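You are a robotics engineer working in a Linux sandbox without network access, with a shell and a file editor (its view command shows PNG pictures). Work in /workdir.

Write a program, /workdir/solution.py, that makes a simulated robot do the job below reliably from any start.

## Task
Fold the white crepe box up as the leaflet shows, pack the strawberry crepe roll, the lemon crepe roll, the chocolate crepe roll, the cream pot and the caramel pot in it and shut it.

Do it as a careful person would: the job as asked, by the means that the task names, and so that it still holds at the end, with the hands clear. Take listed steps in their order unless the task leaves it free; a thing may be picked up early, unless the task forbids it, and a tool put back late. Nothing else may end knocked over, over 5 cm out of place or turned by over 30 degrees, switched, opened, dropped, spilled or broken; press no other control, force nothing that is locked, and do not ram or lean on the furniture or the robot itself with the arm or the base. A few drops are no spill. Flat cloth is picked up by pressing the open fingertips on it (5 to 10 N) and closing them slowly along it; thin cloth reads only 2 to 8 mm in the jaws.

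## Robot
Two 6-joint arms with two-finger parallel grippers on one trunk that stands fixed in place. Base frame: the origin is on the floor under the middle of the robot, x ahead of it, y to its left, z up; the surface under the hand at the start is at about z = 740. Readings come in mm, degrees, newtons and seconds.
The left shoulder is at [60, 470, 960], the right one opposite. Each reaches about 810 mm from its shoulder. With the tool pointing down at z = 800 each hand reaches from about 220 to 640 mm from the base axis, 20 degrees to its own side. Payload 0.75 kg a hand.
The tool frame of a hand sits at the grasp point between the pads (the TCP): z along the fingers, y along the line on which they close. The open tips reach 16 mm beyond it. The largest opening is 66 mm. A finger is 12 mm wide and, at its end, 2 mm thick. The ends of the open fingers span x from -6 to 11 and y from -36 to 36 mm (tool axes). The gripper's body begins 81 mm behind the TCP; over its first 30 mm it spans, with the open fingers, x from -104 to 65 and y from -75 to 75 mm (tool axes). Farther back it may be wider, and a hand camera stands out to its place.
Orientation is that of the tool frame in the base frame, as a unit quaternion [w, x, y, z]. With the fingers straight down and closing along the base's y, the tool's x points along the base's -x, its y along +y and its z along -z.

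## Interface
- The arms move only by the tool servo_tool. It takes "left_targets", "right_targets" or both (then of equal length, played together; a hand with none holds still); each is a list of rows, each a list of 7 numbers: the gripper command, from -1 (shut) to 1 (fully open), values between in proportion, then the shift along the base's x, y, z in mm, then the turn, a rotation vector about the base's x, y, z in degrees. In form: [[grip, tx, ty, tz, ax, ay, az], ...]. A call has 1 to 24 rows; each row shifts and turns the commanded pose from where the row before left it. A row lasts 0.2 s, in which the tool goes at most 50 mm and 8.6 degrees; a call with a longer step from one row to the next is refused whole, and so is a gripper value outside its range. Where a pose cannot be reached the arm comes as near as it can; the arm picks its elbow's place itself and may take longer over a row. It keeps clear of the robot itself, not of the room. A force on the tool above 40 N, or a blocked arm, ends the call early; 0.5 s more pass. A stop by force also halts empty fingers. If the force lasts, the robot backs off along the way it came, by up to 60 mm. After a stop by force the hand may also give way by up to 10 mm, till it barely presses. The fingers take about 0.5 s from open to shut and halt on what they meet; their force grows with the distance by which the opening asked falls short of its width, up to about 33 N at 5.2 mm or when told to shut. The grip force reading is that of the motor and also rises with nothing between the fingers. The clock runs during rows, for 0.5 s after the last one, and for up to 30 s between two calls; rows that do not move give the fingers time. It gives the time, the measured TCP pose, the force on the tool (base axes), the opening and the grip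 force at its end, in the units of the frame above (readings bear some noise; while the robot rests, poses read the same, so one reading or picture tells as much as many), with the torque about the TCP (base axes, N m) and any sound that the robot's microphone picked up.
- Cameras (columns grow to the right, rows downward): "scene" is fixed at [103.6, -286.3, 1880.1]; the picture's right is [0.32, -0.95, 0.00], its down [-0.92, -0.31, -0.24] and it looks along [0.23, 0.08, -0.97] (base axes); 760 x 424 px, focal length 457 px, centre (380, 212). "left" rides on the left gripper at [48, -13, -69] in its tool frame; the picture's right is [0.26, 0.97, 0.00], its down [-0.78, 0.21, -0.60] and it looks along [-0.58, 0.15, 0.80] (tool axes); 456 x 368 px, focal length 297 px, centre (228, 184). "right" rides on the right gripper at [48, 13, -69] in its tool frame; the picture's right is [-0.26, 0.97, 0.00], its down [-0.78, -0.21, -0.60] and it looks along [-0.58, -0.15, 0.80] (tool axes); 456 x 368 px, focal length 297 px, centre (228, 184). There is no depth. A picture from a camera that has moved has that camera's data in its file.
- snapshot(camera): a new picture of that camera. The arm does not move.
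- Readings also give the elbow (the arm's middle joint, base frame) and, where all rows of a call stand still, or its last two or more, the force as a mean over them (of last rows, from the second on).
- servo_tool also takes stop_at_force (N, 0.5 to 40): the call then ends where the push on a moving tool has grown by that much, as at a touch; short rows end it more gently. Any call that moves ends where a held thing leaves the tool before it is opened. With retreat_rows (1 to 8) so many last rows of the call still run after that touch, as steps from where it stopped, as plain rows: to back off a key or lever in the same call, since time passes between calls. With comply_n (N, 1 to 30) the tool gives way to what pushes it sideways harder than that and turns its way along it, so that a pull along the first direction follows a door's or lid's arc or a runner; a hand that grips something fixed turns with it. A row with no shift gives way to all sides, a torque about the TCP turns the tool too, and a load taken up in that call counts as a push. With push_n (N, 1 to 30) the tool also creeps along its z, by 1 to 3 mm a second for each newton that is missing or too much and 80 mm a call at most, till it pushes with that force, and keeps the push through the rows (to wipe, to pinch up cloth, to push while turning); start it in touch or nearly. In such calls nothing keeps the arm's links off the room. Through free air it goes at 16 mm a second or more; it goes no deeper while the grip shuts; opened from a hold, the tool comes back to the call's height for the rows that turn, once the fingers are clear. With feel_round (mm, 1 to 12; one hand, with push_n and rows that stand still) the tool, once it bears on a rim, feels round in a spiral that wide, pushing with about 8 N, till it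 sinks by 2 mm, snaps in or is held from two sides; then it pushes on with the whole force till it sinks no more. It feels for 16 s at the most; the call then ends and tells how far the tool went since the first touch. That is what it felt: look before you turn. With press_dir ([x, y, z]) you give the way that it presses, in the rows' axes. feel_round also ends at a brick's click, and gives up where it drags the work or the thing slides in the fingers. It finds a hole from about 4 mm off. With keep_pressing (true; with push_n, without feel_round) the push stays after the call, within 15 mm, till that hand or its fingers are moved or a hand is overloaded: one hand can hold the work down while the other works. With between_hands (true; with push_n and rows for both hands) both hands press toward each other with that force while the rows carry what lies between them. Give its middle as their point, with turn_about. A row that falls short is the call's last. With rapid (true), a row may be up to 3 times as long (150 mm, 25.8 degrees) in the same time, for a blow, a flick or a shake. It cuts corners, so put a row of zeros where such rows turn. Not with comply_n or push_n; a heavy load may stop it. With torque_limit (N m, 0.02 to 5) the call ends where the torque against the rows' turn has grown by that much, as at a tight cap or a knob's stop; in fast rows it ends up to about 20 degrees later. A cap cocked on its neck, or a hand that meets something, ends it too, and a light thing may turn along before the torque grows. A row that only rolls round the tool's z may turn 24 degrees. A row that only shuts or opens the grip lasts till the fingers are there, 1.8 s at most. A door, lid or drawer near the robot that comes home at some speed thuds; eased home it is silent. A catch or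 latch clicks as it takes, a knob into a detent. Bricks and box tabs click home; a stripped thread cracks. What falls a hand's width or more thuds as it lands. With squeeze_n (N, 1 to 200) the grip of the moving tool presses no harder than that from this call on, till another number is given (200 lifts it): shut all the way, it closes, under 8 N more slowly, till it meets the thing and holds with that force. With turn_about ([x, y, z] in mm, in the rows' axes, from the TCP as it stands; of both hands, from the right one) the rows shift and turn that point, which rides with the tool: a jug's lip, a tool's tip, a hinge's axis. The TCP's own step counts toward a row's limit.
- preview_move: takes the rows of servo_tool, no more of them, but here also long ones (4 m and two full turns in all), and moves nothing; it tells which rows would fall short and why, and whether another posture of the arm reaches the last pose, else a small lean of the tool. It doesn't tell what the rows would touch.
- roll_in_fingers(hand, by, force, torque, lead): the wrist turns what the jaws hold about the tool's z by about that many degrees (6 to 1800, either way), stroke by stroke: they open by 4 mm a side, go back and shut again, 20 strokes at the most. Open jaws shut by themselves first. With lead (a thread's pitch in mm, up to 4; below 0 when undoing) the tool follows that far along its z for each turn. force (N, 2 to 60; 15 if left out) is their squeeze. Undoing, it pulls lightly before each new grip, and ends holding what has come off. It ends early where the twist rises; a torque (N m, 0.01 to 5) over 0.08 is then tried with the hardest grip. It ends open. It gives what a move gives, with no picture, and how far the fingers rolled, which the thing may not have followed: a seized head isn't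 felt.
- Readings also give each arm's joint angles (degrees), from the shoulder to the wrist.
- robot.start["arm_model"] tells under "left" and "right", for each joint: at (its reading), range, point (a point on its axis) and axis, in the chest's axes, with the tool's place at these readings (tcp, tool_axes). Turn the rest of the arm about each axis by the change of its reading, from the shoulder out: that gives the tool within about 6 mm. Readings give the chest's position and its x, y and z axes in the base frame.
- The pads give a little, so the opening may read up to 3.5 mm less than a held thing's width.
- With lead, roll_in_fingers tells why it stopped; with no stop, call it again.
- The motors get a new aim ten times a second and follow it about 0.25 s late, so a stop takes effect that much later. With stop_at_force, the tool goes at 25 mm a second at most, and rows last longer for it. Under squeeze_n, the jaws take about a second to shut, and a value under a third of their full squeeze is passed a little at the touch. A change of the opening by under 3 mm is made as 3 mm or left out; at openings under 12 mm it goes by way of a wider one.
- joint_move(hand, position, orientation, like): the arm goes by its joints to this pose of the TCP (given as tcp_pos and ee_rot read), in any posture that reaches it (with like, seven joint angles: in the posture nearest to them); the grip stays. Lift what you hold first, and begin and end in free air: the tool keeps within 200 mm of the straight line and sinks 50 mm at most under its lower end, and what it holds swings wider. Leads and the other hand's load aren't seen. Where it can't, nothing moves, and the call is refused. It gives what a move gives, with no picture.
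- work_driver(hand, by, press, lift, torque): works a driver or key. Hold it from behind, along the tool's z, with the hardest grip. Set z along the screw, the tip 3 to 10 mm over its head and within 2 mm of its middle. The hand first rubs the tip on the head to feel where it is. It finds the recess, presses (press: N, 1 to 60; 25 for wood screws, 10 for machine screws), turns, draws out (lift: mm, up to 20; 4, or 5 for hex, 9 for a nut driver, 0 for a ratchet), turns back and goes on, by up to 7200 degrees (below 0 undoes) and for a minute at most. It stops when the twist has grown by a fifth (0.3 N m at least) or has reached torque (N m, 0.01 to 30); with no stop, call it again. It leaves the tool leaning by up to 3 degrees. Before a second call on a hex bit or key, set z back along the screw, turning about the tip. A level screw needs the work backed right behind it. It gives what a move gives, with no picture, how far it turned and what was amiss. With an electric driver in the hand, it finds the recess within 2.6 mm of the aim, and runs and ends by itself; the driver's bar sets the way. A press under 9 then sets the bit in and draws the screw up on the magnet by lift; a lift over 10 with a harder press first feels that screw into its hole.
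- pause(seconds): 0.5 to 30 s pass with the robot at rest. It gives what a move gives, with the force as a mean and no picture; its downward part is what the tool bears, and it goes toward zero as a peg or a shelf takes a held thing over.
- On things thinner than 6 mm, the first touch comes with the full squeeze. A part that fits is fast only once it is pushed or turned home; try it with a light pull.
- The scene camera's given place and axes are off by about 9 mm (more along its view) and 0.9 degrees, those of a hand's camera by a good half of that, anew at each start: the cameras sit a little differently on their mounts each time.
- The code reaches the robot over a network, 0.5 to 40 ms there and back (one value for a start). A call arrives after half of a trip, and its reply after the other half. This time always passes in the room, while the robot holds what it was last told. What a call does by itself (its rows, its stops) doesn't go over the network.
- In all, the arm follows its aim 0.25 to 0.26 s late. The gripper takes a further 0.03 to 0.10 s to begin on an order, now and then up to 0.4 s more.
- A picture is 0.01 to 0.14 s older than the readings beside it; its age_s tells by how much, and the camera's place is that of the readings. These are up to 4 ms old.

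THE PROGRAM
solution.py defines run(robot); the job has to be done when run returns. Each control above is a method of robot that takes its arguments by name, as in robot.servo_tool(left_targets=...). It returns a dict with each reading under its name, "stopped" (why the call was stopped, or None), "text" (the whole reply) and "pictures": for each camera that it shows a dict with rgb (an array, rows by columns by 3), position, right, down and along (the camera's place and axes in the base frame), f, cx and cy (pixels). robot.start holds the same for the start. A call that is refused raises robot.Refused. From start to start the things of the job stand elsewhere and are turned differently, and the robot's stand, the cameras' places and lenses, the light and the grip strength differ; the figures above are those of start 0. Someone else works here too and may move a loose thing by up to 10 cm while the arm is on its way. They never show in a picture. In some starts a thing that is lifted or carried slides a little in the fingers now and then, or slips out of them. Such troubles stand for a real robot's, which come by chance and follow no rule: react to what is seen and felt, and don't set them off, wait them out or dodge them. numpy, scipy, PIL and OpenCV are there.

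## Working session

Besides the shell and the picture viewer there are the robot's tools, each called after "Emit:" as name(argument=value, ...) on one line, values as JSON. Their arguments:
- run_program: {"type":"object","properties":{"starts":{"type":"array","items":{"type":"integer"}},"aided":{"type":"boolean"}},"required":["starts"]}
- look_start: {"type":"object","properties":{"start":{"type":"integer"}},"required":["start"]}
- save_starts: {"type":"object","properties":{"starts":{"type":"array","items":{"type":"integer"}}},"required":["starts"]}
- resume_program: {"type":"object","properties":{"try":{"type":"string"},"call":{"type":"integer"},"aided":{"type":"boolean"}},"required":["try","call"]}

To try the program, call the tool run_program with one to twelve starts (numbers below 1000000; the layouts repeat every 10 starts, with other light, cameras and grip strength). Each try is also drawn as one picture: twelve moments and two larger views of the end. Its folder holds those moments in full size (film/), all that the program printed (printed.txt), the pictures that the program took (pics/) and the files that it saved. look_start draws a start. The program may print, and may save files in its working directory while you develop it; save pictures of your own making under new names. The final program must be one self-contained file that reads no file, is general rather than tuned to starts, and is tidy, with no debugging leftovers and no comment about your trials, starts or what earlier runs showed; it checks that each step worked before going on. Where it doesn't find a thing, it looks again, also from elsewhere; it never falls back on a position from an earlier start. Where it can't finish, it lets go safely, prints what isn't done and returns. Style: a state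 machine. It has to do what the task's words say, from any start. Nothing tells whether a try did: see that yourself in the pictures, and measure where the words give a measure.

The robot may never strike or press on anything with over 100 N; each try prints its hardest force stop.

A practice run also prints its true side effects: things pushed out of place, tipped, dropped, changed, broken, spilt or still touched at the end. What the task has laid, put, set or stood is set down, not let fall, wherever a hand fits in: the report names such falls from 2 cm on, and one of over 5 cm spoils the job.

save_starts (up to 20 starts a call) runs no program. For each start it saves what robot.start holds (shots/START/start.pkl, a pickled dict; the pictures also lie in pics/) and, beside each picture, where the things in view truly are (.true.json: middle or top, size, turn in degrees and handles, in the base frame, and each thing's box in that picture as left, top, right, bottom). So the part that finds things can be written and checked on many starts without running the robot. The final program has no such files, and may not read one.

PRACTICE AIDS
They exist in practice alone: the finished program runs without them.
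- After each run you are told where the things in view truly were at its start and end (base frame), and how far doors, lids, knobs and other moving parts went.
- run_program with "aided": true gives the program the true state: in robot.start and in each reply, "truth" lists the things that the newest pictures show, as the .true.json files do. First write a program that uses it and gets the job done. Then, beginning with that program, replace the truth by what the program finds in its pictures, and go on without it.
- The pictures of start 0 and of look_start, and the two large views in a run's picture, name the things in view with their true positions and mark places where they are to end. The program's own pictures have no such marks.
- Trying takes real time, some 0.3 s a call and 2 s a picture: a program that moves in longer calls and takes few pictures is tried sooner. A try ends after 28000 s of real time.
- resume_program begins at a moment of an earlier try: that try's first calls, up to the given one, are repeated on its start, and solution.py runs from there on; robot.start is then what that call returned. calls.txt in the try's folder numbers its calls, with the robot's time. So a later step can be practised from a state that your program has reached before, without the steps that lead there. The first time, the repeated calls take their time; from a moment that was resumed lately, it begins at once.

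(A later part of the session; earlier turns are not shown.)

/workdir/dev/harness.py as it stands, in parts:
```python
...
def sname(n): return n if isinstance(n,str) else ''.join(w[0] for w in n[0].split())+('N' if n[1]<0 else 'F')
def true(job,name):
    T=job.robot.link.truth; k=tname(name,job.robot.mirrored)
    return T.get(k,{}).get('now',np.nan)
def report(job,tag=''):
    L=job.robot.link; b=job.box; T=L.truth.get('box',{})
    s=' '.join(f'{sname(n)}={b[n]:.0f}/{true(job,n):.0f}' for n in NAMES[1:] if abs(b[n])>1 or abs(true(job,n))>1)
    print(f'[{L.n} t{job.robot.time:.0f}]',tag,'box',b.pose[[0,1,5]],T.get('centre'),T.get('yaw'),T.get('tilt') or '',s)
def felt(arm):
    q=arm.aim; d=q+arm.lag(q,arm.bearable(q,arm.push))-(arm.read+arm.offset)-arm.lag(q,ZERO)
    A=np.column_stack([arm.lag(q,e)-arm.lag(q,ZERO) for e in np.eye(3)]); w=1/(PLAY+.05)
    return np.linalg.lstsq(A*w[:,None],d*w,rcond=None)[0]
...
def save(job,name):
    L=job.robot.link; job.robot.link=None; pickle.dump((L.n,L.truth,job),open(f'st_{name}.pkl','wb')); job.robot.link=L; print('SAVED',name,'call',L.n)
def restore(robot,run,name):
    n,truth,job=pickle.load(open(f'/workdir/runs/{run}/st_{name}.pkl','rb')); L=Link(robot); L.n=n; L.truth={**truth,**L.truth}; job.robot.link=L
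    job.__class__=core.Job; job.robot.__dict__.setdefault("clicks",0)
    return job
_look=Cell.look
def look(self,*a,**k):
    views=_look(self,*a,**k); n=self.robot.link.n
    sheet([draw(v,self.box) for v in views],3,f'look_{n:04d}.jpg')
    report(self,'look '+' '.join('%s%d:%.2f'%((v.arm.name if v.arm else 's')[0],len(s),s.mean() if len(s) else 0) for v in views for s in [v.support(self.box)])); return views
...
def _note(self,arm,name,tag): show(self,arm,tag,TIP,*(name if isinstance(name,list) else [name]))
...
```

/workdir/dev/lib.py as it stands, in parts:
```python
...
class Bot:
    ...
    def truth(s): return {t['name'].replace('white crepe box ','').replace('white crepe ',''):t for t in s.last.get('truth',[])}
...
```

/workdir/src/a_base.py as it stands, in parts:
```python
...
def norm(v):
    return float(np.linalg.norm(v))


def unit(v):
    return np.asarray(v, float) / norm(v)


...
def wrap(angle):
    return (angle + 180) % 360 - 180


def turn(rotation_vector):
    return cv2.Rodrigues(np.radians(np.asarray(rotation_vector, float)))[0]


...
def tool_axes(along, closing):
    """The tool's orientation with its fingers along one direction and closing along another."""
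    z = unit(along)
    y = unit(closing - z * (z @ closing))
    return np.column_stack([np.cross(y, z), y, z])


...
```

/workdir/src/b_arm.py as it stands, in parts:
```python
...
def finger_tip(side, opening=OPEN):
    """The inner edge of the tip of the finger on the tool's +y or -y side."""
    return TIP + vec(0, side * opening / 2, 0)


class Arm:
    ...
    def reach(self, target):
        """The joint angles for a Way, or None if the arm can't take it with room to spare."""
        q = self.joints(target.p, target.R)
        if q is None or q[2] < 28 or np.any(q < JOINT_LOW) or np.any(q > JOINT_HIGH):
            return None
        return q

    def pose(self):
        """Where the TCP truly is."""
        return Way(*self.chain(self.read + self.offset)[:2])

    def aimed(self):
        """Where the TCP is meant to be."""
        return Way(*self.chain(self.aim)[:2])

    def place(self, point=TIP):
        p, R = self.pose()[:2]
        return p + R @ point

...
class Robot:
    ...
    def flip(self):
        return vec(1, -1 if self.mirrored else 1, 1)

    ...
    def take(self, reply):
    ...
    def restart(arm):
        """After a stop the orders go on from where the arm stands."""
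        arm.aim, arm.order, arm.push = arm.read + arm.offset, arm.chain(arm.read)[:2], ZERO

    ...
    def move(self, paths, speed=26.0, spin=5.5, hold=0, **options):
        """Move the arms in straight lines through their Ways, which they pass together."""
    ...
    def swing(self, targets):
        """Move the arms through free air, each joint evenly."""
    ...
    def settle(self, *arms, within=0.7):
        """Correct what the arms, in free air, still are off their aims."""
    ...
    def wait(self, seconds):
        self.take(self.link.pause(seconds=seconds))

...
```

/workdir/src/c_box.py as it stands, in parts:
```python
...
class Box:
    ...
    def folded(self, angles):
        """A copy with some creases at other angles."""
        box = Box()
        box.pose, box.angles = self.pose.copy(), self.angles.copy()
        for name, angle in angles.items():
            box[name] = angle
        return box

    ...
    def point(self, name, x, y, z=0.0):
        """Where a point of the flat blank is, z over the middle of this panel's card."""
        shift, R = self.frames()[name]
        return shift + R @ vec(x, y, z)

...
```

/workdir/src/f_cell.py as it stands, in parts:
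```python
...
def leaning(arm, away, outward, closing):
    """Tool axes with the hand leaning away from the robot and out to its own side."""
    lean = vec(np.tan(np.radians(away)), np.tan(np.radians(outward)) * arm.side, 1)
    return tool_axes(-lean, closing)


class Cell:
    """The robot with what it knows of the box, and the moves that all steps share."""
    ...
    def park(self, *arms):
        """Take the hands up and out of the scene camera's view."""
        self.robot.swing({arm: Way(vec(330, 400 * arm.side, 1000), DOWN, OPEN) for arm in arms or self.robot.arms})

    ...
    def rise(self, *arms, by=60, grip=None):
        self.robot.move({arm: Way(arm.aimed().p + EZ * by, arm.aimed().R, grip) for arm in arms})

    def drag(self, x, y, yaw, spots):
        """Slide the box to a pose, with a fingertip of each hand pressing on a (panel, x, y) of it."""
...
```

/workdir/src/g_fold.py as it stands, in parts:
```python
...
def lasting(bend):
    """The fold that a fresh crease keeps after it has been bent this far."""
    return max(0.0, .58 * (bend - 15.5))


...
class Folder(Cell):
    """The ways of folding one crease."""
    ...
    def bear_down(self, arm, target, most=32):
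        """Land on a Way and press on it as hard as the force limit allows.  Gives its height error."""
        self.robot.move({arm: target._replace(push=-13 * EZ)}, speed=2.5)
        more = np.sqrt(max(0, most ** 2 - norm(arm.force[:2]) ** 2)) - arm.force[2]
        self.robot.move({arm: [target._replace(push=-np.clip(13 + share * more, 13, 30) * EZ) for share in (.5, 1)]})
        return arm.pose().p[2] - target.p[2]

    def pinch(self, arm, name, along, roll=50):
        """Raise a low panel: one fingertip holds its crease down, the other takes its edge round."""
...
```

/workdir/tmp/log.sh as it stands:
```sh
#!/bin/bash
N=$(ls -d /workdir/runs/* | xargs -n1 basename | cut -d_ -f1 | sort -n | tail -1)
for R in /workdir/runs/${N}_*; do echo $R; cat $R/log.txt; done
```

```bash
cd /workdir; tmp/log.sh | cut -c1-250 | sed 's/front=.*beN=[0-9/]*//' 
```

```text
/workdir/runs/086_start3
[513 t901] look s283:0.63 r43:0.93 box [372.9  23.7   1.2] [370.0, 25.0, 741.0] -179.0   wN=94/95 sF=90/89 feF=92/90 beF=90/82
[515 t904] look r65:0.76 box [373.2  24.2   1.3] [370.0, 25.0, 741.0] -179.0   wN=94/95 sF=90/89 feF=92/90 beF=92/82
[518] foot r at [ 494.1 -265.9  742.1] err [-2.  -2.8 -0.1] F [ 3.2 -0.3 17.5] ex [  4.5   2.7 -21. ] op 58.6 wF=0.2
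[519] outer r at [ 495.6 -265.6  742. ] err [-0.4 -2.5  0.3] F [-14.7  -7.2  26.3] ex [  7.8   4.3 -26.6] op 56.6 wF=0.2
   heights 742.4 739.2 tilt 2.4
[522] landed 742.3 739.9 r at [ 497.5 -265.1  741.1] err [ 1.5 -1.9  0.1] F [ 4.1  1.2 31.4] ex [  0.4   0.9 -24.2] op 57.9 wF=0.2
[523] squeezed gap 53.4 r at [ 493.9 -265.4  741.5] err [ 0.3 -2.3  0.2] F [15.7  3.  20.4] ex [-10.4  -0.9 -20.2] op 52.8 wF=1.1
[524] rolled r at [ 481.8 -265.4  755.7] err [-3.8 -2.1 -4.6] F [ 3.3  0.8 24.1] ex [ -3.4   1.1 -23.5] op 34.6 wF=12.7
[528 t922] look r64:0.77 box [371.3  23.7   1.6] [369.0, 25.0, 742.0] -179.0   wN=94/95 sF=86/89 feF=92/90 beF=93/82 wF=16/13
[533] landed 742.4 743.9 r at [ 490.9 -262.9  743.1] err [-4.5 -0.  -0.1] F [-1.7 -3.1 31.6] ex [  4.6   1.7 -25. ] op 57.9 wF=12.5
[534] squeezed gap 52.2 r at [ 490.4 -263.1  743.5] err [-2.5 -0.2  0.4] F [11.7  0.8 20. ] ex [ -8.8  -0.8 -22.7] op 57.6 wF=13.2
[535] rolled r at [ 480.9 -263.8  760.5] err [-2.3 -0.6 -2.7] F [ 9.4  1.4 20.1] ex [ -4.9   0.1 -24.9] op 40.6 wF=61.7
[539 t938] look r66:0.78 box [365.7  26.3   1.7] [362.0, 25.0, 742.0] -179.0   wN=94/95 sF=86/89 feF=92/90 beF=93/82 wF=23/25
[544] landed 742.5 745.0 r at [ 489.4 -261.7  743.8] err [ 0.  -1.6  0.2] F [ 0.1 -0.2 30.1] ex [  4.7   2.7 -29.1] op 55.0 wF=24.8
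[545] squeezed gap 50.6 r at [ 486.4 -262.1  743.6] err [-0.4 -1.9 -0. ] F [13.8  2.4 20.4] ex [ -4.9   1.6 -29.4] op 49.0 wF=25.4
[546] rolled r at [ 474.2 -262.8  758.7] err [-4.2 -2.4 -1.5] F [ 2.4 -2.8 26.2] ex [ 11.2   8.2 -32.5] op 37.4 wF=77.7
!! 547 ['stopped in row 6 (right hand): the held thing left the tool; the commanded pose is now the measured one']
[550 t956] look r67:0.81 box [361.5  26.5   2.1] [357.0, 26.0, 742.0] -178.0   wN=94/95 sF=86/89 feF=92/90 beF=93/82 wF=38/39
[552 t957] look r133:0.67 box [361.2  26.1   2.1] [357.0, 26.0, 742.0] -178.0   wN=94/95 sF=86/89 feF=93/90 beF=92/82 wF=38/39
[556] landed inset 25 bend 159 r at [ 471.7 -261.6  742.2] err [-4.2 -1.7 -0.1] F [-6.2 -4.  21.2] ex [  3.3   1.7 -12.9] op 65.9 wF=39.1
[557] hem 60 r at [ 465.5 -261.3  742.3] err [-0.5 -1.1  0.1] F [ 6.6  2.2 11.8] ex [  2.5   1.8 -18.8] op 47.4 wF=60.9
[558] hem 90 r at [ 460.3 -262.2  749.3] err [-0.2 -1.8  1.2] F [ 6.7  3.4 12. ] ex [-3.5 -1.1 -9.8] op 38.4 wF=90.5
[559] hem 130 r at [ 451.8 -262.7  750. ] err [ 1.6 -1.8  0.9] F [ 1.9  0.5 21.1] ex [ -6.6  -2.7 -14.4] op 18.2 wF=132.2
[560] hem 159 r at [ 449.  -263.2  746.9] err [ 3.5 -2.1  1.6] F [ 4.6  1.1 18.1] ex [ -8.1  -3.1 -19.5] op 7.4 wF=157.8
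[561] flat r at [ 449.  -263.2  746.9] err [ 3.6 -2.1  1.8] F [ 4.9  0.9 18. ] ex [ -8.1  -3.  -19.2] op 7.4 wF=157.9
[564 t979] look r84:0.68 box [355.6  27.    3.5] [357.0, 27.0, 742.0] -179.0   wN=94/95 sF=94/89 feF=93/90 beF=92/82 wF=92/87
[566 t980] look r103:0.63 box [358.4  27.2   2.3] [357.0, 27.0, 742.0] -179.0   wN=94/95 sF=97/89 feF=93/90 beF=92/82 wF=89/87
[570] landed inset 43 bend 176 r at [ 447.3 -258.7  742.3] err [-3.3  0.6  0.1] F [-0.8  0.1 17.7] ex [  2.7   0.7 -13.9] op 54.1 wF=87.3
[571] hem 90 r at [ 441.1 -260.6  742.9] err [-2.3 -0.9  0.7] F [10.6  4.1  7. ] ex [-4.3 -2.5 -7.3] op 42.9 wF=91.8
[572] hem 130 r at [ 431.9 -261.3  752.9] err [-3.  -1.3  1. ] F [ 0.1 -0.8 21.1] ex [  1.9   0.2 -24.5] op 29.4 wF=133.7
[573] hem 176 r at [ 424.8 -261.9  745.8] err [ 1.  -1.4  2.9] F [ 1.8 -0.6 25. ] ex [  3.4   2.2 -28.7] op 5.8 wF=170.6
[574] flat r at [ 424.8 -262.   745.7] err [ 1.2 -1.5  3. ] F [ 2.1 -0.7 23.7] ex [  2.9   2.  -28.1] op 5.8 wF=170.7
[577 t1000] look r108:0.63 box [354.7  25.5   1.1] [353.0, 26.0, 742.0] -180.0   wN=94/95 sF=97/89 feF=93/90 beF=92/82 wF=101/98
SAVED wF call 577
real 183.12584805488586
```

```bash
cd /workdir; cat > src/h_lid.py <<'E'
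# --------------------------------------------------------------------------------------- lid

LID_HINGE, LID_LENGTH = -159.8, 202.8


def share(total, lever):
    """How the back wall's and the lid's creases share a bend, under a push this far up the lid."""
    lids = np.linspace(0, 90, 181)
    backs = np.minimum(90, (1 + 53.3 * cos(lids) / lever) * (lids + 21.4) - 21.4)
    backs = np.minimum(backs, 2.5 * lids)
    lid = np.interp(total, backs + lids, lids)
    return {'back': total - lid, 'lid': lid}


class Closer(Folder):
    """Raising and shutting the lid."""

    def hold_rim(self):
        """Pin the box down by the top of its front wall, with the left hand out of the lid's way."""
        arm = self.left
        at = lambda height: way(self.box.at(0, 104.5, 57.5 + height), self.box.axes @ leaning(arm, 0, 42, EY), grip=0)
        self.robot.swing({arm: at(70)})
        self.look(arm, shift=3)
        self.robot.move({arm: at(10)}, speed=15)
        self.robot.settle(arm)
        self.bear_down(arm, at(0), most=26)
        self.note(arm, [], 'rim')

    def lift_lid(self, total=80):
        """Take the lid up by a wing, so that it stays clear of the table."""
        robot, arm, wing = self.robot, self.right, ('wing', NEAR)

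        def at(angle, back=0.0, grip=None):
            box = self.box.folded(share(angle, 135))
            hinge, ahead = box.hinge(wing), box.hinge('lid').out
            axes = tool_axes(-hinge.out * cos(35) - ahead * sin(35), -hinge.up)
            return way(hinge.origin + ahead * 35 + hinge.out * 24 - axes[:, 2] * back, axes, grip=grip)

        start = self.box['back'] + self.box['lid']
        robot.swing({arm: at(start, 80, 40)})
        self.look(arm, shift=3)
        robot.move({arm: at(start, 0, 40)}, speed=15)
        robot.settle(arm)
        robot.move({arm: at(start, grip=0)}, hold=5, squeeze_n=8)
        self.note(arm, LID, 'gripped')
        for a, b in ((start, 30), (30, 55), (55, total)):
            robot.move({arm: [at(angle) for angle in np.linspace(a, b, 7)[1:]]}, holding=True)
            self.note(arm, LID, 'lifted %d' % b)
        kept = {name: lasting(bend) for name, bend in share(total, 135).items()}
        rest = sum(kept.values())
        robot.move({arm: [at(angle) for angle in np.linspace(total, rest, 12)[1:]]}, holding=True)
        robot.move({arm: at(rest, grip=40)}, hold=1, squeeze_n=200)
        robot.move({arm: at(rest, 80)})
        self.box = self.box.folded(kept)
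        self.note(arm, LID, 'let go')

    def shut_lid(self):
        """Push the lid over from behind, low down so that the back wall leads, and press it home."""
        robot, arm = self.robot, self.right
        start = self.box['back'] + self.box['lid']

        def at(angle, off=0.0, push=ZERO):
            lever = np.interp(angle, (50, 65, 80, 95, 150, 176), (188, 135, 90, 52, 52, 160))
            box = self.box.folded(share(angle, lever) if angle > start else {})
            axes = box.axes @ leaning(arm, 0, np.interp(angle, (90, 170), (55, 30)), EY)
            return way(box.point('lid', -20, LID_HINGE - lever, -CARD / 2 - 2 - off), axes, grip=0, push=push)

        under = at(start, 18)
        outside = under._replace(p=under.p - 70 * self.box.axes[:, 1] + 20 * EZ)
        robot.swing({arm: outside._replace(p=outside.p + 110 * EZ)})
        robot.move({arm: [outside, under]}, speed=18)
        robot.settle(arm)
        self.note(arm, LID, 'under')
        for a, b in ((start + 5, 60), (60, 95), (95, 120), (120, 135), (135, 150), (150, 165), (165, 176)):
            robot.move({arm: [at(angle) for angle in np.linspace(a, b, 7)]}, speed=12)
            self.note(arm, LID, 'pushed %d' % b)
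        for force in (6, 12, 20):
            robot.move({arm: at(180, -2, -force * EZ)}, speed=3, hold=2)
            self.note(arm, LID, 'pressed %d' % force)
        self.rise(arm, by=60)
        self.note(arm, LID, 'off')


LID = ['back', 'lid', 'flap', ('wing', NEAR), ('wing', FAR)]
E
sed -i 's/^Job=core.Job=.*/Job=core.Job=getattr(core,"Job",Closer)/' dev/harness.py
cat > solution.py <<'E'
import sys; sys.path.insert(0,'/workdir/dev')
from harness import *
@experiment
def run(robot):
    j=restore(robot,'086_start3','wF'); r=j.robot; L,R=r.arms; box=j.box
    box['side',FAR]=89; box['flap']=103
    note=j.note
    def n2(arm,name,tag): note(arm,name,tag); print('     ',r.link.truth['box'].get('centre'),r.link.truth['box'].get('tilt'),r.link.truth['box'].get('yaw'))
    j.note=n2
    j.hold_rim(); j.lift_lid(); j.look('scene',unsure={'back':(0,45),'lid':(0,45)}); del j.note; save(j,'lifted'); j.note=n2
    j.shut_lid(); j.rise(L,by=60); j.park(); j.look('scene'); r.wait(5); note(R,LID,'end')
E
```

```text
(no output)
```

Emit:
resume_program(try="086_start3", call=577, aided=true)

```text
start 3: the program ran to its end; ended at 1072 s after 39 calls; force stops 0; side effects: none; picture: runs/087_start3/film.png
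truly, at the start (base frame, mm): white crepe box middle [446.0, 94.0, 741.0], turned -174.0 degrees; strawberry crepe roll middle [510.0, 460.0, 750.0], turned 2.0 degrees; white crepe box inside top [446.0, 93.0, 743.0], turned -174.0 degrees; lemon crepe roll middle [376.0, 347.0, 750.0], turned 18.0 degrees; chocolate crepe roll middle [641.0, -338.0, 750.0], turned 161.0 degrees; cream pot middle [482.0, -394.0, 750.0], turned 10.0 degrees; caramel pot middle [545.0, -498.0, 750.0], turned -169.0 degrees; white crepe box right side middle [319.0, 81.0, 741.0], turned to 0.0 degrees (shut 90.0, open 0.0); white crepe box right back ear middle [332.0, -51.0, 741.0], turned to 0.0 degrees (shut 90.0, open 0.0); white crepe box right lid wing middle [356.0, -181.0, 741.0], turned to 0.0 degrees (shut 90.0, open 0.0); white crepe box right front ear middle [305.0, 213.0, 741.0], turned to -0.0 degrees (shut 90.0, open 0.0); white crepe box back wall middle [460.0, -38.0, 741.0], turned to -0.0 degrees (shut 90.0, open 0.0); white crepe box front wall middle [433.0, 227.0, 741.0], turned to -0.0 degrees (shut 90.0, open 0.0); white crepe box lid middle [473.0, -166.0, 741.0], turned to 0.0 degrees (shut 90.0, open 0.0); white crepe box wall top middle [430.0, 257.0, 741.0], turned to -0.0 degrees (shut 90.0, open 0.0); white crepe box inner wall middle [427.0, 286.0, 741.0], turned to 0.0 degrees (shut 90.0, open 0.0)
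truly, at the end (base frame, mm): white crepe box middle [353.0, 23.0, 741.0], turned -180.0 degrees; strawberry crepe roll middle [510.0, 460.0, 750.0], turned 2.0 degrees; white crepe box inside top [353.0, 22.0, 743.0], turned -180.0 degrees; lemon crepe roll middle [366.0, 381.0, 750.0], turned 0.0 degrees; chocolate crepe roll middle [641.0, -338.0, 750.0], turned 161.0 degrees; cream pot middle [488.0, -395.0, 750.0], turned 8.0 degrees; caramel pot middle [545.0, -498.0, 750.0], turned -169.0 degrees; white crepe box lid flap middle [352.0, 77.0, 903.0], turned to 102.5 degrees (shut 90.0, open 0.0); white crepe box wall top middle [352.0, 127.0, 795.0], turned to 80.2 degrees (shut 90.0, open 0.0); white crepe box front wall middle [352.0, 130.0, 768.0], turned to 89.6 degrees (shut 90.0, open 0.0); white crepe box inner wall middle [352.0, 123.0, 770.0], turned to 98.9 degrees (shut 90.0, open 0.0); white crepe box back wall middle [354.0, -87.0, 768.0], turned to 81.9 degrees (shut 90.0, open 0.0); white crepe box left back ear middle [426.0, -80.0, 768.0], turned to 89.1 degrees (shut 90.0, open 0.0); white crepe box lid middle [353.0, -12.0, 858.0], turned to 58.8 degrees (shut 90.0, open 0.0); white crepe box right lid wing middle [258.0, 3.0, 844.0], turned to 95.1 degrees (shut 90.0, open 0.0); white crepe box left lid wing middle [447.0, 5.0, 844.0], turned to 97.2 degrees (shut 90.0, open 0.0)
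truly, parts that move: white crepe box right side turns from 90 (shut) to 0 (open) degrees: 0 at the start, 0 to 89.5 on the way, 89.5 at the end; white crepe box right back ear turns from 90 (shut) to 0 (open) degrees: 0 at the start, 0 to 90.1 on the way, 89.1 at the end; white crepe box right lid wing turns from 90 (shut) to 0 (open) degrees: 0 at the start, 0 to 98.1 on the way, 95.1 at the end; white crepe box right front ear turns from 90 (shut) to 0 (open) degrees: -0 at the start, -0 to 90.8 on the way, 89.6 at the end; white crepe box back wall turns from 90 (shut) to 0 (open) degrees: -0 at the start, -0.5 to 90.5 on the way, 81.9 at the end; white crepe box front wall turns from 90 (shut) to 0 (open) degrees: -0 at the start, -0 to 90.5 on the way, 89.6 at the end; white crepe box lid turns from 90 (shut) to 0 (open) degrees: 0 at the start, -0.4 to 91.9 on the way, 58.8 at the end; white crepe box wall top turns from 90 (shut) to 0 (open) degrees: -0 at the start, -0 to 80.5 on the way, 80.2 at the end
```

```bash
cd /workdir; tmp/log.sh | cut -c1-250 | sed 's/front=.*beN=[0-9/]*//' 
```

```text
/workdir/runs/087_start3
[579 t1003] look l42:0.63 box [352.8  23.    1.7] [353.0, 26.0, 742.0] -180.0   wN=94/95 sF=90/89 feF=93/90 beF=89/82 wF=100/98
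[584] rim l at [350.3 126.3 796.8] err [ 0.6 -1.2 -0.7] F [-2.7  5.  23.7] ex [ -3.5   4.8 -13.3] op 0.0
      [353.0, 25.0, 741.0] 0 -180.0
[586 t1011] look r206:0.63 box [356.   25.5   0.5] [353.0, 25.0, 741.0] -180.0   wN=98/95 sF=88/89 feF=93/90 beF=89/82 wF=100/98
[590] gripped r at [ 261.9 -271.6  764.4] err [-2.8 -1.3 -1. ] F [2.3 0.8 2. ] ex [ 1.7  3.1 -7.7] op 2.6 back=-0.0 lid=-0.4 flap=102.8 wN=97.2 wF=97.5
      [352.0, 25.0, 742.0] 0 180.0
[591] lifted 30 r at [ 262.6 -238.6  847. ] err [-1.8 -1.8 -1.9] F [-5.7 -5.6  0.1] ex [-0.8  0.  -3.5] op 2.6 back=-0.0 lid=14.1 flap=102.8 wN=98.1 wF=97.5
      [353.0, 24.0, 742.0] 0 180.0
[592] lifted 55 r at [ 262.6 -185.6  893.8] err [-1.2 -2.1 -2.9] F [-6.2 -8.5  0. ] ex [-1.5 -1.8 11.4] op 2.6 back=-0.0 lid=27.1 flap=102.8 wN=97.9 wF=97.5
      [353.0, 24.0, 742.0] 0 -180.0
[593] lifted 80 r at [ 262.2 -116.7  920.2] err [-1.1  0.2  1.1] F [ -6.7 -12.9  -0.4] ex [1.3 2.2 5.3] op 2.6 back=-0.0 lid=28.3 flap=102.8 wN=97.8 wF=97.5
      [353.0, 24.0, 741.0] 0 -180.0
[596] let go r at [ 271.4 -247.1  923.3] err [-1.8  1.7 -0.7] F [ 0.5  0.8 -5.5] ex [-2.9 -4.5  2.7] op 40.3 back=-0.0 lid=8.1 flap=102.8 wN=95.3 wF=97.5
      [353.0, 24.0, 741.0] 0 -180.0
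[597 t1029] look s273:0.65 box [354.5  23.7  -0.1] [353.0, 24.0, 741.0] -180.0   wN=97/95 sF=90/89 feF=93/90 beF=91/82 wF=101/98
SAVED lifted call 597
[601] under r at [ 333.2 -317.9  798.7] err [-0.9  0.4 -0.9] F [ 2.6 -0.4  3.6] ex [-3.9 -2.2  3.5] op 0.0 back=-0.0 lid=8.0 flap=102.7 wN=95.3 wF=97.4
      [353.0, 24.0, 741.0] 0 -180.0
[602] pushed 60 r at [ 335.1 -205.   903.7] err [ 0.9 -0.3 -0.5] F [-6.2 -3.2  0.9] ex [-2.5 -2.   1.3] op 0.0 back=-0.0 lid=23.0 flap=102.7 wN=95.3 wF=97.4
      [353.0, 24.0, 741.0] 0 -180.0
[603] pushed 95 r at [ 337.5 -103.6  844.3] err [ 3.1 -1.7  1.2] F [-6.4 -5.5  2.9] ex [ 0.9  3.1 -2.5] op 0.0 back=66.7 lid=26.8 flap=102.7 wN=95.2 wF=97.4
      [353.0, 24.0, 741.0] 0 -180.0
[604] pushed 120 r at [337.7 -66.8 842.3] err [ 3.2 -1.2  0.8] F [-6.1 -6.1  2.9] ex [-3.5 -3.6  1.9] op 0.0 back=88.2 lid=25.2 flap=102.7 wN=95.2 wF=97.4
      [353.0, 24.0, 741.0] 0 -180.0
[605] pushed 135 r at [338.2 -51.7 834.7] err [ 3.8 -3.2  0.5] F [-6.5 -7.8  3.7] ex [-2.8 -2.   2.7] op 0.0 back=90.5 lid=39.5 flap=102.7 wN=95.2 wF=97.4
      [353.0, 24.0, 742.0] 0 -180.0
[606] pushed 150 r at [338.5 -41.5 825.5] err [ 4.1 -2.   1.5] F [-5.1 -7.6  3.6] ex [-0.8  1.1 -3.8] op 0.0 back=90.5 lid=54.1 flap=102.7 wN=95.2 wF=97.4
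      [353.0, 24.0, 741.0] 0 -180.0
[607] pushed 165 r at [337.   22.3 828.7] err [ 2.5 -2.1  0.8] F [-6.4 -8.8  2.4] ex [-0.7  0.4 -1.9] op 0.0 back=90.5 lid=72.0 flap=102.6 wN=95.2 wF=97.3
      [353.0, 24.0, 741.0] 0 -180.0
[608] pushed 176 r at [335.9  74.4 814.3] err [ 1.3 -1.2  4.7] F [-6.4 -9.7  2.5] ex [ 2.4  5.6 -5.6] op 0.0 back=90.5 lid=82.7 flap=102.6 wN=95.2 wF=97.3
      [353.0, 24.0, 741.0] 0 -180.0
[609] pressed 6 r at [336.1  77.7 795.7] err [ 1.5  0.5 -0.8] F [1.3 2.1 4.6] ex [-4.1 -7.7 -1.8] op 0.0 back=90.5 lid=89.5 flap=102.6 wN=95.2 wF=97.3
      [353.0, 24.0, 741.0] 0 -180.0
[610] pressed 12 r at [334.5  75.4 789.5] err [-0.1 -1.8 -7. ] F [1.9 1.1 6.5] ex [-2.9 -5.2 -8.4] op 0.0 back=90.5 lid=91.8 flap=102.6 wN=95.2 wF=97.3
      [353.0, 24.0, 741.0] 0 -180.0
[611] pressed 20 r at [334.6  75.3 789.1] err [ 0.1 -1.9 -7.4] F [-1.6 -3.5 14.2] ex [ -3.4  -6.3 -13.3] op 0.0 back=90.5 lid=91.9 flap=102.6 wN=95.2 wF=97.3
      [353.0, 24.0, 741.0] 0 -180.0
[612] off r at [333.2  77.5 854.1] err [-1.4  0.2 -2.4] F [ 0.5  0.7 -4.5] ex [-1.3 -3.2  2.9] op 0.0 back=90.5 lid=74.6 flap=102.5 wN=95.2 wF=97.3
      [353.0, 24.0, 741.0] 0 -180.0
[615 t1066] look s335:0.44 box [358.6  18.6   2.5] [353.0, 23.0, 741.0] -180.0   wN=97/95 sF=90/89 feF=93/90 beF=89/89 wF=101/97
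[616] end r at [ 326.8 -402.1  985.9] err [-0.7 -2.1  1.9] F [ 4.9  1.5 -0.4] ex [ 2.1  1.7 -2.7] op 65.9 back=81.9 lid=58.8 flap=102.5 wN=95.2 wF=97.3
```

```bash
cd /workdir; python3 - <<'E'
s=open('src/h_lid.py').read()
i=s.index("    def shut_lid(")
s=s[:i]+'''    def push_lid(self, total=150):
        """Push the lid over from behind, low down so that the back wall leads and the wings go in."""
        robot, arm = self.robot, self.right
        start = self.box['back'] + self.box['lid']

        def at(angle, off=0.0):
            lever = np.interp(angle, (50, 65, 80, 95), (188, 135, 90, 60))
            box = self.box.folded(share(angle, lever) if angle > start else {})
            axes = box.axes @ leaning(arm, 0, np.interp(angle, (90, 150), (55, 40)), EY)
            return way(box.point('lid', -20, LID_HINGE - lever, -CARD / 2 - 1 - off), axes, grip=0)

        under = at(start, 18)
        outside = under._replace(p=under.p - 70 * self.box.axes[:, 1] + 20 * EZ)
        robot.swing({arm: outside._replace(p=outside.p + 110 * EZ)})
        robot.move({arm: [outside, under]}, speed=18)
        robot.settle(arm)
        self.note(arm, LID, 'under')
        for a, b in ((start + 5, 60), (60, 95), (95, 120), (120, 135), (135, total)):
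            robot.move({arm: [at(angle) for angle in np.linspace(a, b, 7)]}, speed=12)
            self.note(arm, LID, 'pushed %d' % b)
        self.box['back'], self.box['lid'] = 90, total - 90

    def brace_back(self):
        """Stand one right fingertip on the table, with the other behind the top of the back wall."""
        robot, arm, box = self.robot, self.right, self.box
        axes = box.axes @ leaning(arm, 0, 45, EY)
        at = lambda off, height: way(box.at(-20, -113.5 - off, 45 + height), axes, finger_tip(1, 62), 62)
        now = arm.aimed()
        robot.move({arm: [now._replace(p=now.p - now.R[:, 2] * 45), at(25, 60), at(3, 10)]}, speed=18)
        robot.settle(arm)
        self.bear_down(arm, at(0, 0), most=26)
        self.note(arm, LID, 'braced')

    def tuck_flap(self):
        """With one left finger on the lid and one on its flap, steer the flap in behind the front wall."""
        robot, arm = self.robot, self.left
        ahead = self.box.axes[:, 1]

        def at(total, flap, radius, height=0.0, push=ZERO):
            box = self.box.folded({'back': 87, 'lid': total - 87, 'flap': flap})
            top = box.point('lid', 0, LID_HINGE - 175, -CARD / 2)
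            face = box.point('flap', 0, LID_HINGE - LID_LENGTH - radius, -CARD / 2)
            closing, opening = unit(face - top), norm(face - top)
            return way(top + EZ * height, tool_axes(-EZ + closing * closing[2], closing), finger_tip(-1, opening), opening, push)

        start = min(self.box['flap'], 60) - 12
        now = arm.aimed()
        robot.move({arm: [now._replace(p=now.p + 10 * EZ), now._replace(p=now.p + 70 * ahead + 40 * EZ),
                          at(163, start, 34, 110)._replace(p=at(163, start, 34, 110).p + 40 * ahead), at(163, start, 34, 75)]})
        robot.settle(arm)
        self.note(arm, LID, 'over')
        robot.move({arm: at(163, start, 34)}, speed=10)
        self.note(arm, LID, 'on')
        self.brace_back()
        for a, b in ((start, 80), (80, 112)):
            robot.move({arm: [at(163, flap, np.interp(flap, (start, 112), (34, 28)), push=-ahead * max(0, flap - 60) / 14)
                              for flap in np.linspace(a, b, 7)[1:]]}, speed=4, spin=3)
            self.note(arm, LID, 'flap %d' % b)
        robot.move({arm: [at(total, 110, 28, push=-3.5 * ahead) for total in np.linspace(163, 171.5, 5)[1:]]}, speed=5)
        self.note(arm, LID, 'down')
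        robot.move({arm: [at(171.5, flap, 28) for flap in np.linspace(110, 45, 8)[1:]]}, speed=5)
        self.note(arm, LID, 'released')
        robot.move({arm: [at(total, 25, 30, push=-4 * EZ) for total in (173, 176, 179)]}, speed=5)
        self.note(arm, LID, 'pressed')
        robot.move({arm: at(181, 25, 30, push=-10 * EZ)}, speed=2.5, hold=2)
        self.note(arm, LID, 'home')
        self.rise(arm, self.right, by=50)
        self.note(arm, LID, 'off')


LID = ['back', 'lid', 'flap', ('wing', NEAR), ('wing', FAR)]
'''
open('src/h_lid.py','w').write(s)
h=open('dev/harness.py').read()
h=h.replace("_look=Cell.look","""def adopt(robot,run,name,call):
    job=restore(robot,run,name); r=job.robot; r.link.n=call; r.take(robot.start)
    for a in r.arms: r.restart(a); a.sense[:]=0; a.grip=a.opening
    T=r.link.truth; b=job.box
    for n in NAMES[1:]:
        if np.isfinite(true(job,n)): b[n]=true(job,n)
    c=T['box']['centre']; b.pose[:2]=c[0],c[1]*r.flip()[1]; b.pose[5]=wrap((T['box']['yaw']+180)*r.flip()[1]+(180 if r.mirrored else 0))
    return job
def verbose(job):
    def note(arm,name,tag):
        _note(job,arm,name,tag); T=job.robot.link.truth['box']; print('       box',T.get('centre'),T.get('tilt'),T.get('yaw'))
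    Folder.note=lambda self,*a: note(*a)
_look=Cell.look""")
open('dev/harness.py','w').write(h)
E
cat > solution.py <<'E'
import sys; sys.path.insert(0,'/workdir/dev')
from harness import *
@experiment
def run(robot):
    j=adopt(robot,'083_start3','flap',476); r=j.robot; L,R=r.arms; box=j.box
    box['wing',FAR]=0; report(j)
    j.hem(R,'flap',0,122)
    j.drag(355,10,0,{L:('base',0,10),R:('lid',0,-260)}); j.park(L); j.look('scene',R,shift=10)
    for w,along in ((('wing',FAR),30),):
        for _ in range(4):
            if j.box[w]>27: break
            j.pinch(R,w,along)
        else: return
        j.hem(R,w,along,176)
        j.hem(R,w,along,176); save(j,sname(w))
    j.hold_rim(); j.lift_lid(); j.look('scene',unsure={'back':(0,45),'lid':(0,45)}); save(j,'lifted'); verbose(j)
    j.push_lid(); save(j,'pushed'); j.tuck_flap(); j.park(); j.look('scene'); r.wait(5); j.note(R,LID,'end')
E
```

```text
(no output)
```

Emit:
resume_program(try="083_start3", call=476, aided=true)

```text
start 3: the program ran to its end; ended at 884 s after 35 calls; force stops 1, the hardest at 42 N; side effects: takeaway lid is still touched; picture: runs/088_start3/film.png
truly, at the start (base frame, mm): white crepe box middle [446.0, 94.0, 741.0], turned -174.0 degrees; strawberry crepe roll middle [510.0, 460.0, 750.0], turned 2.0 degrees; white crepe box inside top [446.0, 93.0, 743.0], turned -174.0 degrees; lemon crepe roll middle [376.0, 347.0, 750.0], turned 18.0 degrees; chocolate crepe roll middle [641.0, -338.0, 750.0], turned 161.0 degrees; cream pot middle [482.0, -394.0, 750.0], turned 10.0 degrees; caramel pot middle [545.0, -498.0, 750.0], turned -169.0 degrees; white crepe box right side middle [319.0, 81.0, 741.0], turned to 0.0 degrees (shut 90.0, open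 0.0); white crepe box right back ear middle [332.0, -51.0, 741.0], turned to 0.0 degrees (shut 90.0, open 0.0); white crepe box right lid wing middle [356.0, -181.0, 741.0], turned to 0.0 degrees (shut 90.0, open 0.0); white crepe box right front ear middle [305.0, 213.0, 741.0], turned to -0.0 degrees (shut 90.0, open 0.0); white crepe box back wall middle [460.0, -38.0, 741.0], turned to -0.0 degrees (shut 90.0, open 0.0); white crepe box front wall middle [433.0, 227.0, 741.0], turned to -0.0 degrees (shut 90.0, open 0.0); white crepe box lid middle [473.0, -166.0, 741.0], turned to 0.0 degrees (shut 90.0, open 0.0); white crepe box wall top middle [430.0, 257.0, 741.0], turned to -0.0 degrees (shut 90.0, open 0.0); white crepe box inner wall middle [427.0, 286.0, 741.0], turned to 0.0 degrees (shut 90.0, open 0.0)
truly, at the end (base frame, mm): white crepe box middle [363.0, 21.0, 742.0], turned -178.0 degrees; strawberry crepe roll middle [510.0, 460.0, 750.0], turned 2.0 degrees; white crepe box inside top [363.0, 20.0, 743.0], turned -178.0 degrees; lemon crepe roll middle [366.0, 381.0, 750.0], turned 0.0 degrees; chocolate crepe roll middle [641.0, -338.0, 750.0], turned 161.0 degrees; cream pot middle [488.0, -395.0, 750.0], turned 8.0 degrees; caramel pot middle [545.0, -498.0, 750.0], turned -169.0 degrees; white crepe box left lid wing middle [489.0, -240.0, 742.0], turned to 0.4 degrees (shut 90.0, open 0.0); white crepe box lid middle [371.0, -240.0, 742.0], turned to -0.1 degrees (shut 90.0, open 0.0); white crepe box lid flap middle [374.0, -363.0, 747.0], turned to 12.1 degrees (shut 90.0, open 0.0); white crepe box back wall middle [367.0, -112.0, 742.0], turned to -0.0 degrees (shut 90.0, open 0.0); white crepe box left back ear middle [439.0, -84.0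, 769.0], turned to 82.4 degrees (shut 90.0, open 0.0); white crepe box right lid wing middle [276.0, -246.0, 763.0], turned to 95.0 degrees (shut 90.0, open 0.0); white crepe box right back ear middle [293.0, -87.0, 769.0], turned to 85.1 degrees (shut 90.0, open 0.0); white crepe box left side middle [465.0, 24.0, 768.0], turned to 88.7 degrees (shut 90.0, open 0.0); white crepe box right side middle [261.0, 18.0, 769.0], turned to 88.7 degrees (shut 90.0, open 0.0)
truly, parts that move: white crepe box right side turns from 90 (shut) to 0 (open) degrees: 0 at the start, 0 to 88.7 on the way, 88.7 at the end; white crepe box right back ear turns from 90 (shut) to 0 (open) degrees: 0 at the start, 0 to 85.5 on the way, 85.1 at the end; white crepe box right lid wing turns from 90 (shut) to 0 (open) degrees: 0 at the start, 0 to 95.2 on the way, 95 at the end; white crepe box right front ear turns from 90 (shut) to 0 (open) degrees: -0 at the start, -0 to -0 on the way, -0 at the end; white crepe box back wall turns from 90 (shut) to 0 (open) degrees: -0 at the start, -0.1 to 0.2 on the way, -0 at the end; white crepe box front wall turns from 90 (shut) to 0 (open) degrees: -0 at the start, -0 to 89.5 on the way, 89.5 at the end; white crepe box lid turns from 90 (shut) to 0 (open) degrees: 0 at the start, -0.3 to 0.1 on the way, -0.1 at the end; white crepe box wall top turns from 90 (shut) to 0 (open) degrees: -0 at the start, -0 to 80.9 on the way, 80.5 at the end
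ABORTED
```

```bash
cd /workdir; tmp/log.sh | cut -c1-250 | sed 's/front=.*beN=[0-9/]*//' 
```

```text
/workdir/runs/088_start3
[476 t829]  box [373.  92.   6.] [373.0, 92.0, 742.0] -174.0   wN=95/95 sF=89/89 feF=90/90 beF=82/82
[478 t830] look r23:1.00 box [374.5  91.3   6.6] [373.0, 92.0, 742.0] -174.0   wN=95/95 sF=89/89 feF=90/90 beF=82/82
[482] landed inset -17 bend 122 r at [ 420.3 -303.   742.4] err [-0.1 -0.3  0.2] F [-0.7 -0.7 18.3] ex [ -0.7   0.1 -12. ] op 31.7 flap=0.0
[483] hem 60 r at [ 420.5 -296.   742.6] err [ 1.8 -7.6  0.4] F [-8.1 -8.7 23.7] ex [  3.8   5.4 -22.8] op 7.0 flap=-0.0
[484] hem 90 r at [ 420.5 -292.7  742.6] err [ 2.2 -7.8  0.9] F [-6.2 -6.9 20.2] ex [  4.1   5.4 -23. ] op 0.0 flap=0.1
[485] hem 130 r at [ 420.5 -292.7  742.6] err [  2.5 -10.3   4. ] F [-8.5 -8.9 24.9] ex [  4.3   6.  -29.3] op 0.0 flap=0.0
[486] flat r at [ 420.6 -292.7  742.8] err [  2.5 -10.2   3.6] F [ 2.3 -0.2 15.8] ex [  2.4   5.2 -23.2] op 0.0 flap=0.0
[489 t850] look r8:1.00 box [374.4  92.    6.6] [373.0, 100.0, 741.0] -173.0   wN=95/95 sF=89/89 feF=90/90 beF=82/82
[498 t866] look s271:0.63 r41:1.00 box [359.7  17.6   2.3] [360.0, 20.0, 741.0] -179.0   wN=94/95 sF=98/89 feF=90/90 beF=83/82
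[500 t869] look r57:0.78 box [363.3  18.5   1.7] [360.0, 20.0, 741.0] -179.0   wN=94/95 sF=98/89 feF=90/90 beF=83/82
[504] foot r at [ 484.3 -267.9  741.8] err [-4.  -0.1 -0.4] F [ 4.4  1.9 14.7] ex [  9.6   4.2 -26.6] op 58.2 wF=0.2
[505] outer r at [ 485.5 -268.2  742.2] err [-2.7 -0.3  0.5] F [-11.6  -5.   23.1] ex [  2.3   0.7 -17.4] op 57.0 wF=0.2
   heights 742.3 739.5 tilt 2.0
[508] landed 742.5 740.1 r at [ 485.9 -267.   741.3] err [-2.4  0.8  0.1] F [-3.4 -1.9 31.5] ex [  3.    0.9 -26.6] op 57.9 wF=0.2
[509] squeezed gap 53.4 r at [ 484.7 -267.2  741.6] err [-1.1  0.7  0.2] F [14.   3.  23.6] ex [ -7.3  -0.4 -25.1] op 55.7 wF=0.7
[510] rolled r at [ 468.7 -268.   756.2] err [-7.7  0.2 -5.3] F [-1.7 -0.3 27.5] ex [ 11.3   6.8 -26.9] op 35.8 wF=0.4
!! 511 ['stopped in row 3 (right hand): the force on the tool passed its limit at 42 N (the readings are from after the stop); the commanded pose is now the measured one']
lution.py", line 12, in run
    j.pinch(R,w,along)
    ~~~~~~~^^^^^^^^^^^
  File "/workdir/src/g_fold.py", line 84, in pinch
    robot.move({arm: [at(flip, lean, arm.opening, push=push * .5) for lean in np.linspace(roll, back, 8)[1:]]}, holding=True)
    ~~~~~~~~~~^^^^^^^^^^^^^^^^^^^^^^^^^^^^^^^^^^^^^^^^^^^^^^^^^^^^^^^^^^^^^^^^^^^^^^^^^^^^^^^^^^^^^^^^^^^^^^^^^^^^^^^^^^^^^^^
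  File "/workdir/src/b_arm.py", line 238, in move
    self.play({arm: path + path[-1:] * hold for arm, path in steps.items()}, **options)
    ~~~~~~~~~^^^^^^^^^^^^^^^^^^^^^^^^^^^^^^^^^^^^^^^^^^^^^^^^^^^^^^^^^^^^^^^^^^^^^^^^^^
  File "/workdir/src/b_arm.py", line 212, in play
    raise Trouble(f'the move was stopped: {why}')
core.Trouble: the move was stopped: stopped in row 3 (right hand): the force on the tool passed its limit at 42 N (the readings are from after the stop); the commanded pose is now the measured one
```

```bash
cd /workdir; cat dev/exp_slip.py | head -40; cat > solution.py <<'E'
import sys; sys.path.insert(0,'/workdir/dev')
from harness import *
@experiment
def run(robot):
    j=restore(robot,'083_start3','flap'); r=j.robot; L,R=r.arms; box=j.box; robot0=robot; robot=r; arm=R
    r.link.n=500; r.take(robot0.start)
    for a in r.arms: r.restart(a); a.sense[:]=0; a.grip=a.opening
    box['wing',FAR]=0; box['flap']=12; box.pose[:2]=361,19; box.pose[5]=1.7
    name=('wing',FAR); along=30; span=43.4; inset=10; gap=53.4; wide=58.4; top=CARD/2-1
    def at(lean, opening=gap, height=0.0, grip=None, push=None):
        flat = j.box.hinge(name, 0)
        foot = flat.origin + flat.axis * along + flat.out * (- inset) + flat.up * (top + height)
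        axes = turn(flat.axis * (lean - tilt)) @ tool_axes(-flat.up, flat.out * flip)
        return way(foot, axes, finger_tip(-flip, opening), grip, push)
    tilt=2.2; flip=1
    if R.reach(at(0)) is None or abs(R.reach(at(0))[5]-R.aim[5])>90: flip=-1
    r.swing({R:at(0,wide,60,wide)})
    out=box.hinge(name,0).out
    for sq,inw,tilt,down in ((7,3,2.4,24),(11,3,2.4,24),(16,3,2.4,24),(24,3,2.4,24),(11,3,3.2,24),(11,9,2.4,24),(11,-3,2.4,24),(7,3,2.4,15)):
        j.look(R,shift=3); box.pose[0]=r.link.truth['box']['centre'][0]+1
        push=-down*EZ-inw*out
        r.move({R:at(0,wide,9,wide)},speed=15,squeeze_n=200); r.settle(R)
        r.move({R:at(0,wide,push=-down*EZ)},speed=2.5)
        r.move({R:at(0,grip=gap-12,push=push)},speed=1.3,hold=5,squeeze_n=sq)
        held=R.opening; print('TRIAL',sq,inw,tilt,down)
        def rep(t):
            o=R.place(finger_tip(flip,R.opening)); f=R.place(finger_tip(-flip,R.opening)); w=true(j,name)
            print('  ',t,'op',R.opening,'gf',r.link.last['right_grasp_force'],'foot',f[[0,2]],'outer',o[[0,2]],'w',w,'overlap %.1f'%(741.6+43.4*sin(w)+1.6*cos(w)-o[2]),'ex',felt(R))
        rep(0)
        for lean in (5,9,12):
            r.move({R:at(lean,held,push=push)}); rep(lean)
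            if true(j,name)<2: break
        else:
            r.wait(1.5); rep('wait')
            r.move({R:at(0,held,push=push)},spin=4)
        r.move({R:at(0,held,3,wide)},squeeze_n=200); r.move({R:at(0,wide,60,wide)})
E
```

```text
from harness import *
def trial(j,arm,name,along,L,S,drop,inset,leans,wait=0,press=18,look=True):
    r=j.robot; gap=L+inset; tilt=atan2(drop,gap)
    def at(lean, opening=gap, height=-1.0, grip=None, push=None):
        flat = j.box.hinge(name, 0)
        foot = flat.origin + flat.axis * along - flat.out * inset + flat.up * (CARD / 2 + height)
        axes = turn(flat.axis * (lean - tilt)) @ tool_axes(-flat.up, flat.out * flip)
        return way(foot, axes, finger_tip(-flip, opening), grip, push)
    ok=[]
    for flip in (1,-1):
        q=[arm.reach(at(0)),arm.reach(at(40))]
        if all(x is not None for x in q): ok.append((abs(q[0][5]),flip))
    flip=min(ok)[1]; W=min(66,gap+5)
    r.swing({arm:at(0,W,70,W)}); j.look(arm,shift=5)
    r.move({arm: at(0, W, 9)}, speed=15); r.settle(arm); push=-press*EZ
    r.move({arm: at(0, W, push=push)}, speed=3)
    def st(tag): print('   ',tag,'F',arm.force,'op-gap %.1f'%(arm.opening-gap),'tips z',arm.place(finger_tip(-flip,arm.opening))[2].round(1),arm.place(finger_tip(flip,arm.opening))[2].round(1),'th',true(j,name))
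    print(sname(name),flip,(S,drop,inset,press)); st('landed')
    r.move({arm: at(0, grip=0, push=push)}, hold=10, squeeze_n=S); held=arm.opening; st('firm')
    try:
      for lean in leans:
        r.move({arm:at(lean,held,push=push)},squeeze_n=S,spin=3); th=true(j,name)
        print('  %d:%.1f(%.1f,%.1f,H%.0f)'%(lean,th,740+L*sin(th)-arm.place(finger_tip(flip,arm.opening))[2],arm.opening-gap,arm.force@j.box.hinge(name,0).out),end='')
        if th<lean-8: break
      else:
        for _ in range(wait):
            r.wait(20); r.move({arm:at(lean,held,push=push)},squeeze_n=S); th=true(j,name)
            print('  w:%.1f(%.1f,%.1f)'%(th,740+L*sin(th)-arm.place(finger_tip(flip,arm.opening))[2],arm.opening-gap),end='')
    except Trouble: pass
    print(); r.move({arm:at(lean,arm.opening,4)},hold=1); r.move({arm:at(lean,66,5,66)},hold=1,squeeze_n=200); r.move({arm:at(0,66,80,66)}); j.box[name]=true(j,name); print('   SET',j.box[name])
```

Emit:
resume_program(try="088_start3", call=500, aided=true)

```text
start 3: the program ran to its end; ended at 909 s after 35 calls; force stops 1, the hardest at 40 N; side effects: none; picture: runs/089_start3/film.png
truly, at the start (base frame, mm): white crepe box middle [446.0, 94.0, 741.0], turned -174.0 degrees; strawberry crepe roll middle [510.0, 460.0, 750.0], turned 2.0 degrees; white crepe box inside top [446.0, 93.0, 743.0], turned -174.0 degrees; lemon crepe roll middle [376.0, 347.0, 750.0], turned 18.0 degrees; chocolate crepe roll middle [641.0, -338.0, 750.0], turned 161.0 degrees; cream pot middle [482.0, -394.0, 750.0], turned 10.0 degrees; caramel pot middle [545.0, -498.0, 750.0], turned -169.0 degrees; white crepe box right side middle [319.0, 81.0, 741.0], turned to 0.0 degrees (shut 90.0, open 0.0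); white crepe box right back ear middle [332.0, -51.0, 741.0], turned to 0.0 degrees (shut 90.0, open 0.0); white crepe box right lid wing middle [356.0, -181.0, 741.0], turned to 0.0 degrees (shut 90.0, open 0.0); white crepe box right front ear middle [305.0, 213.0, 741.0], turned to -0.0 degrees (shut 90.0, open 0.0); white crepe box back wall middle [460.0, -38.0, 741.0], turned to -0.0 degrees (shut 90.0, open 0.0); white crepe box front wall middle [433.0, 227.0, 741.0], turned to -0.0 degrees (shut 90.0, open 0.0); white crepe box lid middle [473.0, -166.0, 741.0], turned to 0.0 degrees (shut 90.0, open 0.0); white crepe box wall top middle [430.0, 257.0, 741.0], turned to -0.0 degrees (shut 90.0, open 0.0); white crepe box inner wall middle [427.0, 286.0, 741.0], turned to 0.0 degrees (shut 90.0, open 0.0)
truly, at the end (base frame, mm): white crepe box middle [355.0, 22.0, 742.0], turned 179.0 degrees; strawberry crepe roll middle [510.0, 460.0, 750.0], turned 2.0 degrees; white crepe box inside top [355.0, 20.0, 743.0], turned 179.0 degrees; lemon crepe roll middle [366.0, 381.0, 750.0], turned 0.0 degrees; chocolate crepe roll middle [641.0, -338.0, 750.0], turned 161.0 degrees; caramel pot middle [545.0, -498.0, 750.0], turned -169.0 degrees; white crepe box left lid wing middle [470.0, -244.0, 743.0], turned to 4.4 degrees (shut 90.0, open 0.0); white crepe box lid middle [352.0, -239.0, 741.0], turned to 0.1 degrees (shut 90.0, open 0.0); white crepe box lid flap middle [350.0, -362.0, 747.0], turned to 13.2 degrees (shut 90.0, open 0.0); white crepe box left back ear middle [427.0, -86.0, 769.0], turned to 82.3 degrees (shut 90.0, open 0.0); white crepe box back wall middle [353.0, -111.0, 742.0], turned to -0.1 degrees (shut 90.0, open 0.0); white crepe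 box right lid wing middle [256.0, -241.0, 763.0], turned to 94.9 degrees (shut 90.0, open 0.0); white crepe box right back ear middle [281.0, -83.0, 769.0], turned to 85.0 degrees (shut 90.0, open 0.0); white crepe box left side middle [457.0, 21.0, 768.0], turned to 88.7 degrees (shut 90.0, open 0.0); white crepe box wall top middle [357.0, 126.0, 795.0], turned to 80.5 degrees (shut 90.0, open 0.0); white crepe box front wall middle [357.0, 129.0, 768.0], turned to 89.5 degrees (shut 90.0, open 0.0)
truly, parts that move: white crepe box right side turns from 90 (shut) to 0 (open) degrees: 0 at the start, 0 to 88.7 on the way, 88.7 at the end; white crepe box right back ear turns from 90 (shut) to 0 (open) degrees: 0 at the start, 0 to 85.2 on the way, 85 at the end; white crepe box right lid wing turns from 90 (shut) to 0 (open) degrees: 0 at the start, 0 to 95 on the way, 94.9 at the end; white crepe box right front ear turns from 90 (shut) to 0 (open) degrees: -0 at the start, -0 to -0 on the way, -0 at the end; white crepe box back wall turns from 90 (shut) to 0 (open) degrees: -0 at the start, -0.3 to 0.2 on the way, -0.1 at the end; white crepe box front wall turns from 90 (shut) to 0 (open) degrees: -0 at the start, -0 to 89.5 on the way, 89.5 at the end; white crepe box lid turns from 90 (shut) to 0 (open) degrees: 0 at the start, -0.3 to 0.2 on the way, 0.1 at the end; white crepe box wall top turns from 90 (shut) to 0 (open) degrees: -0 at the start, -0 to 80.6 on the way, 80.5 at the end
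ABORTED
```

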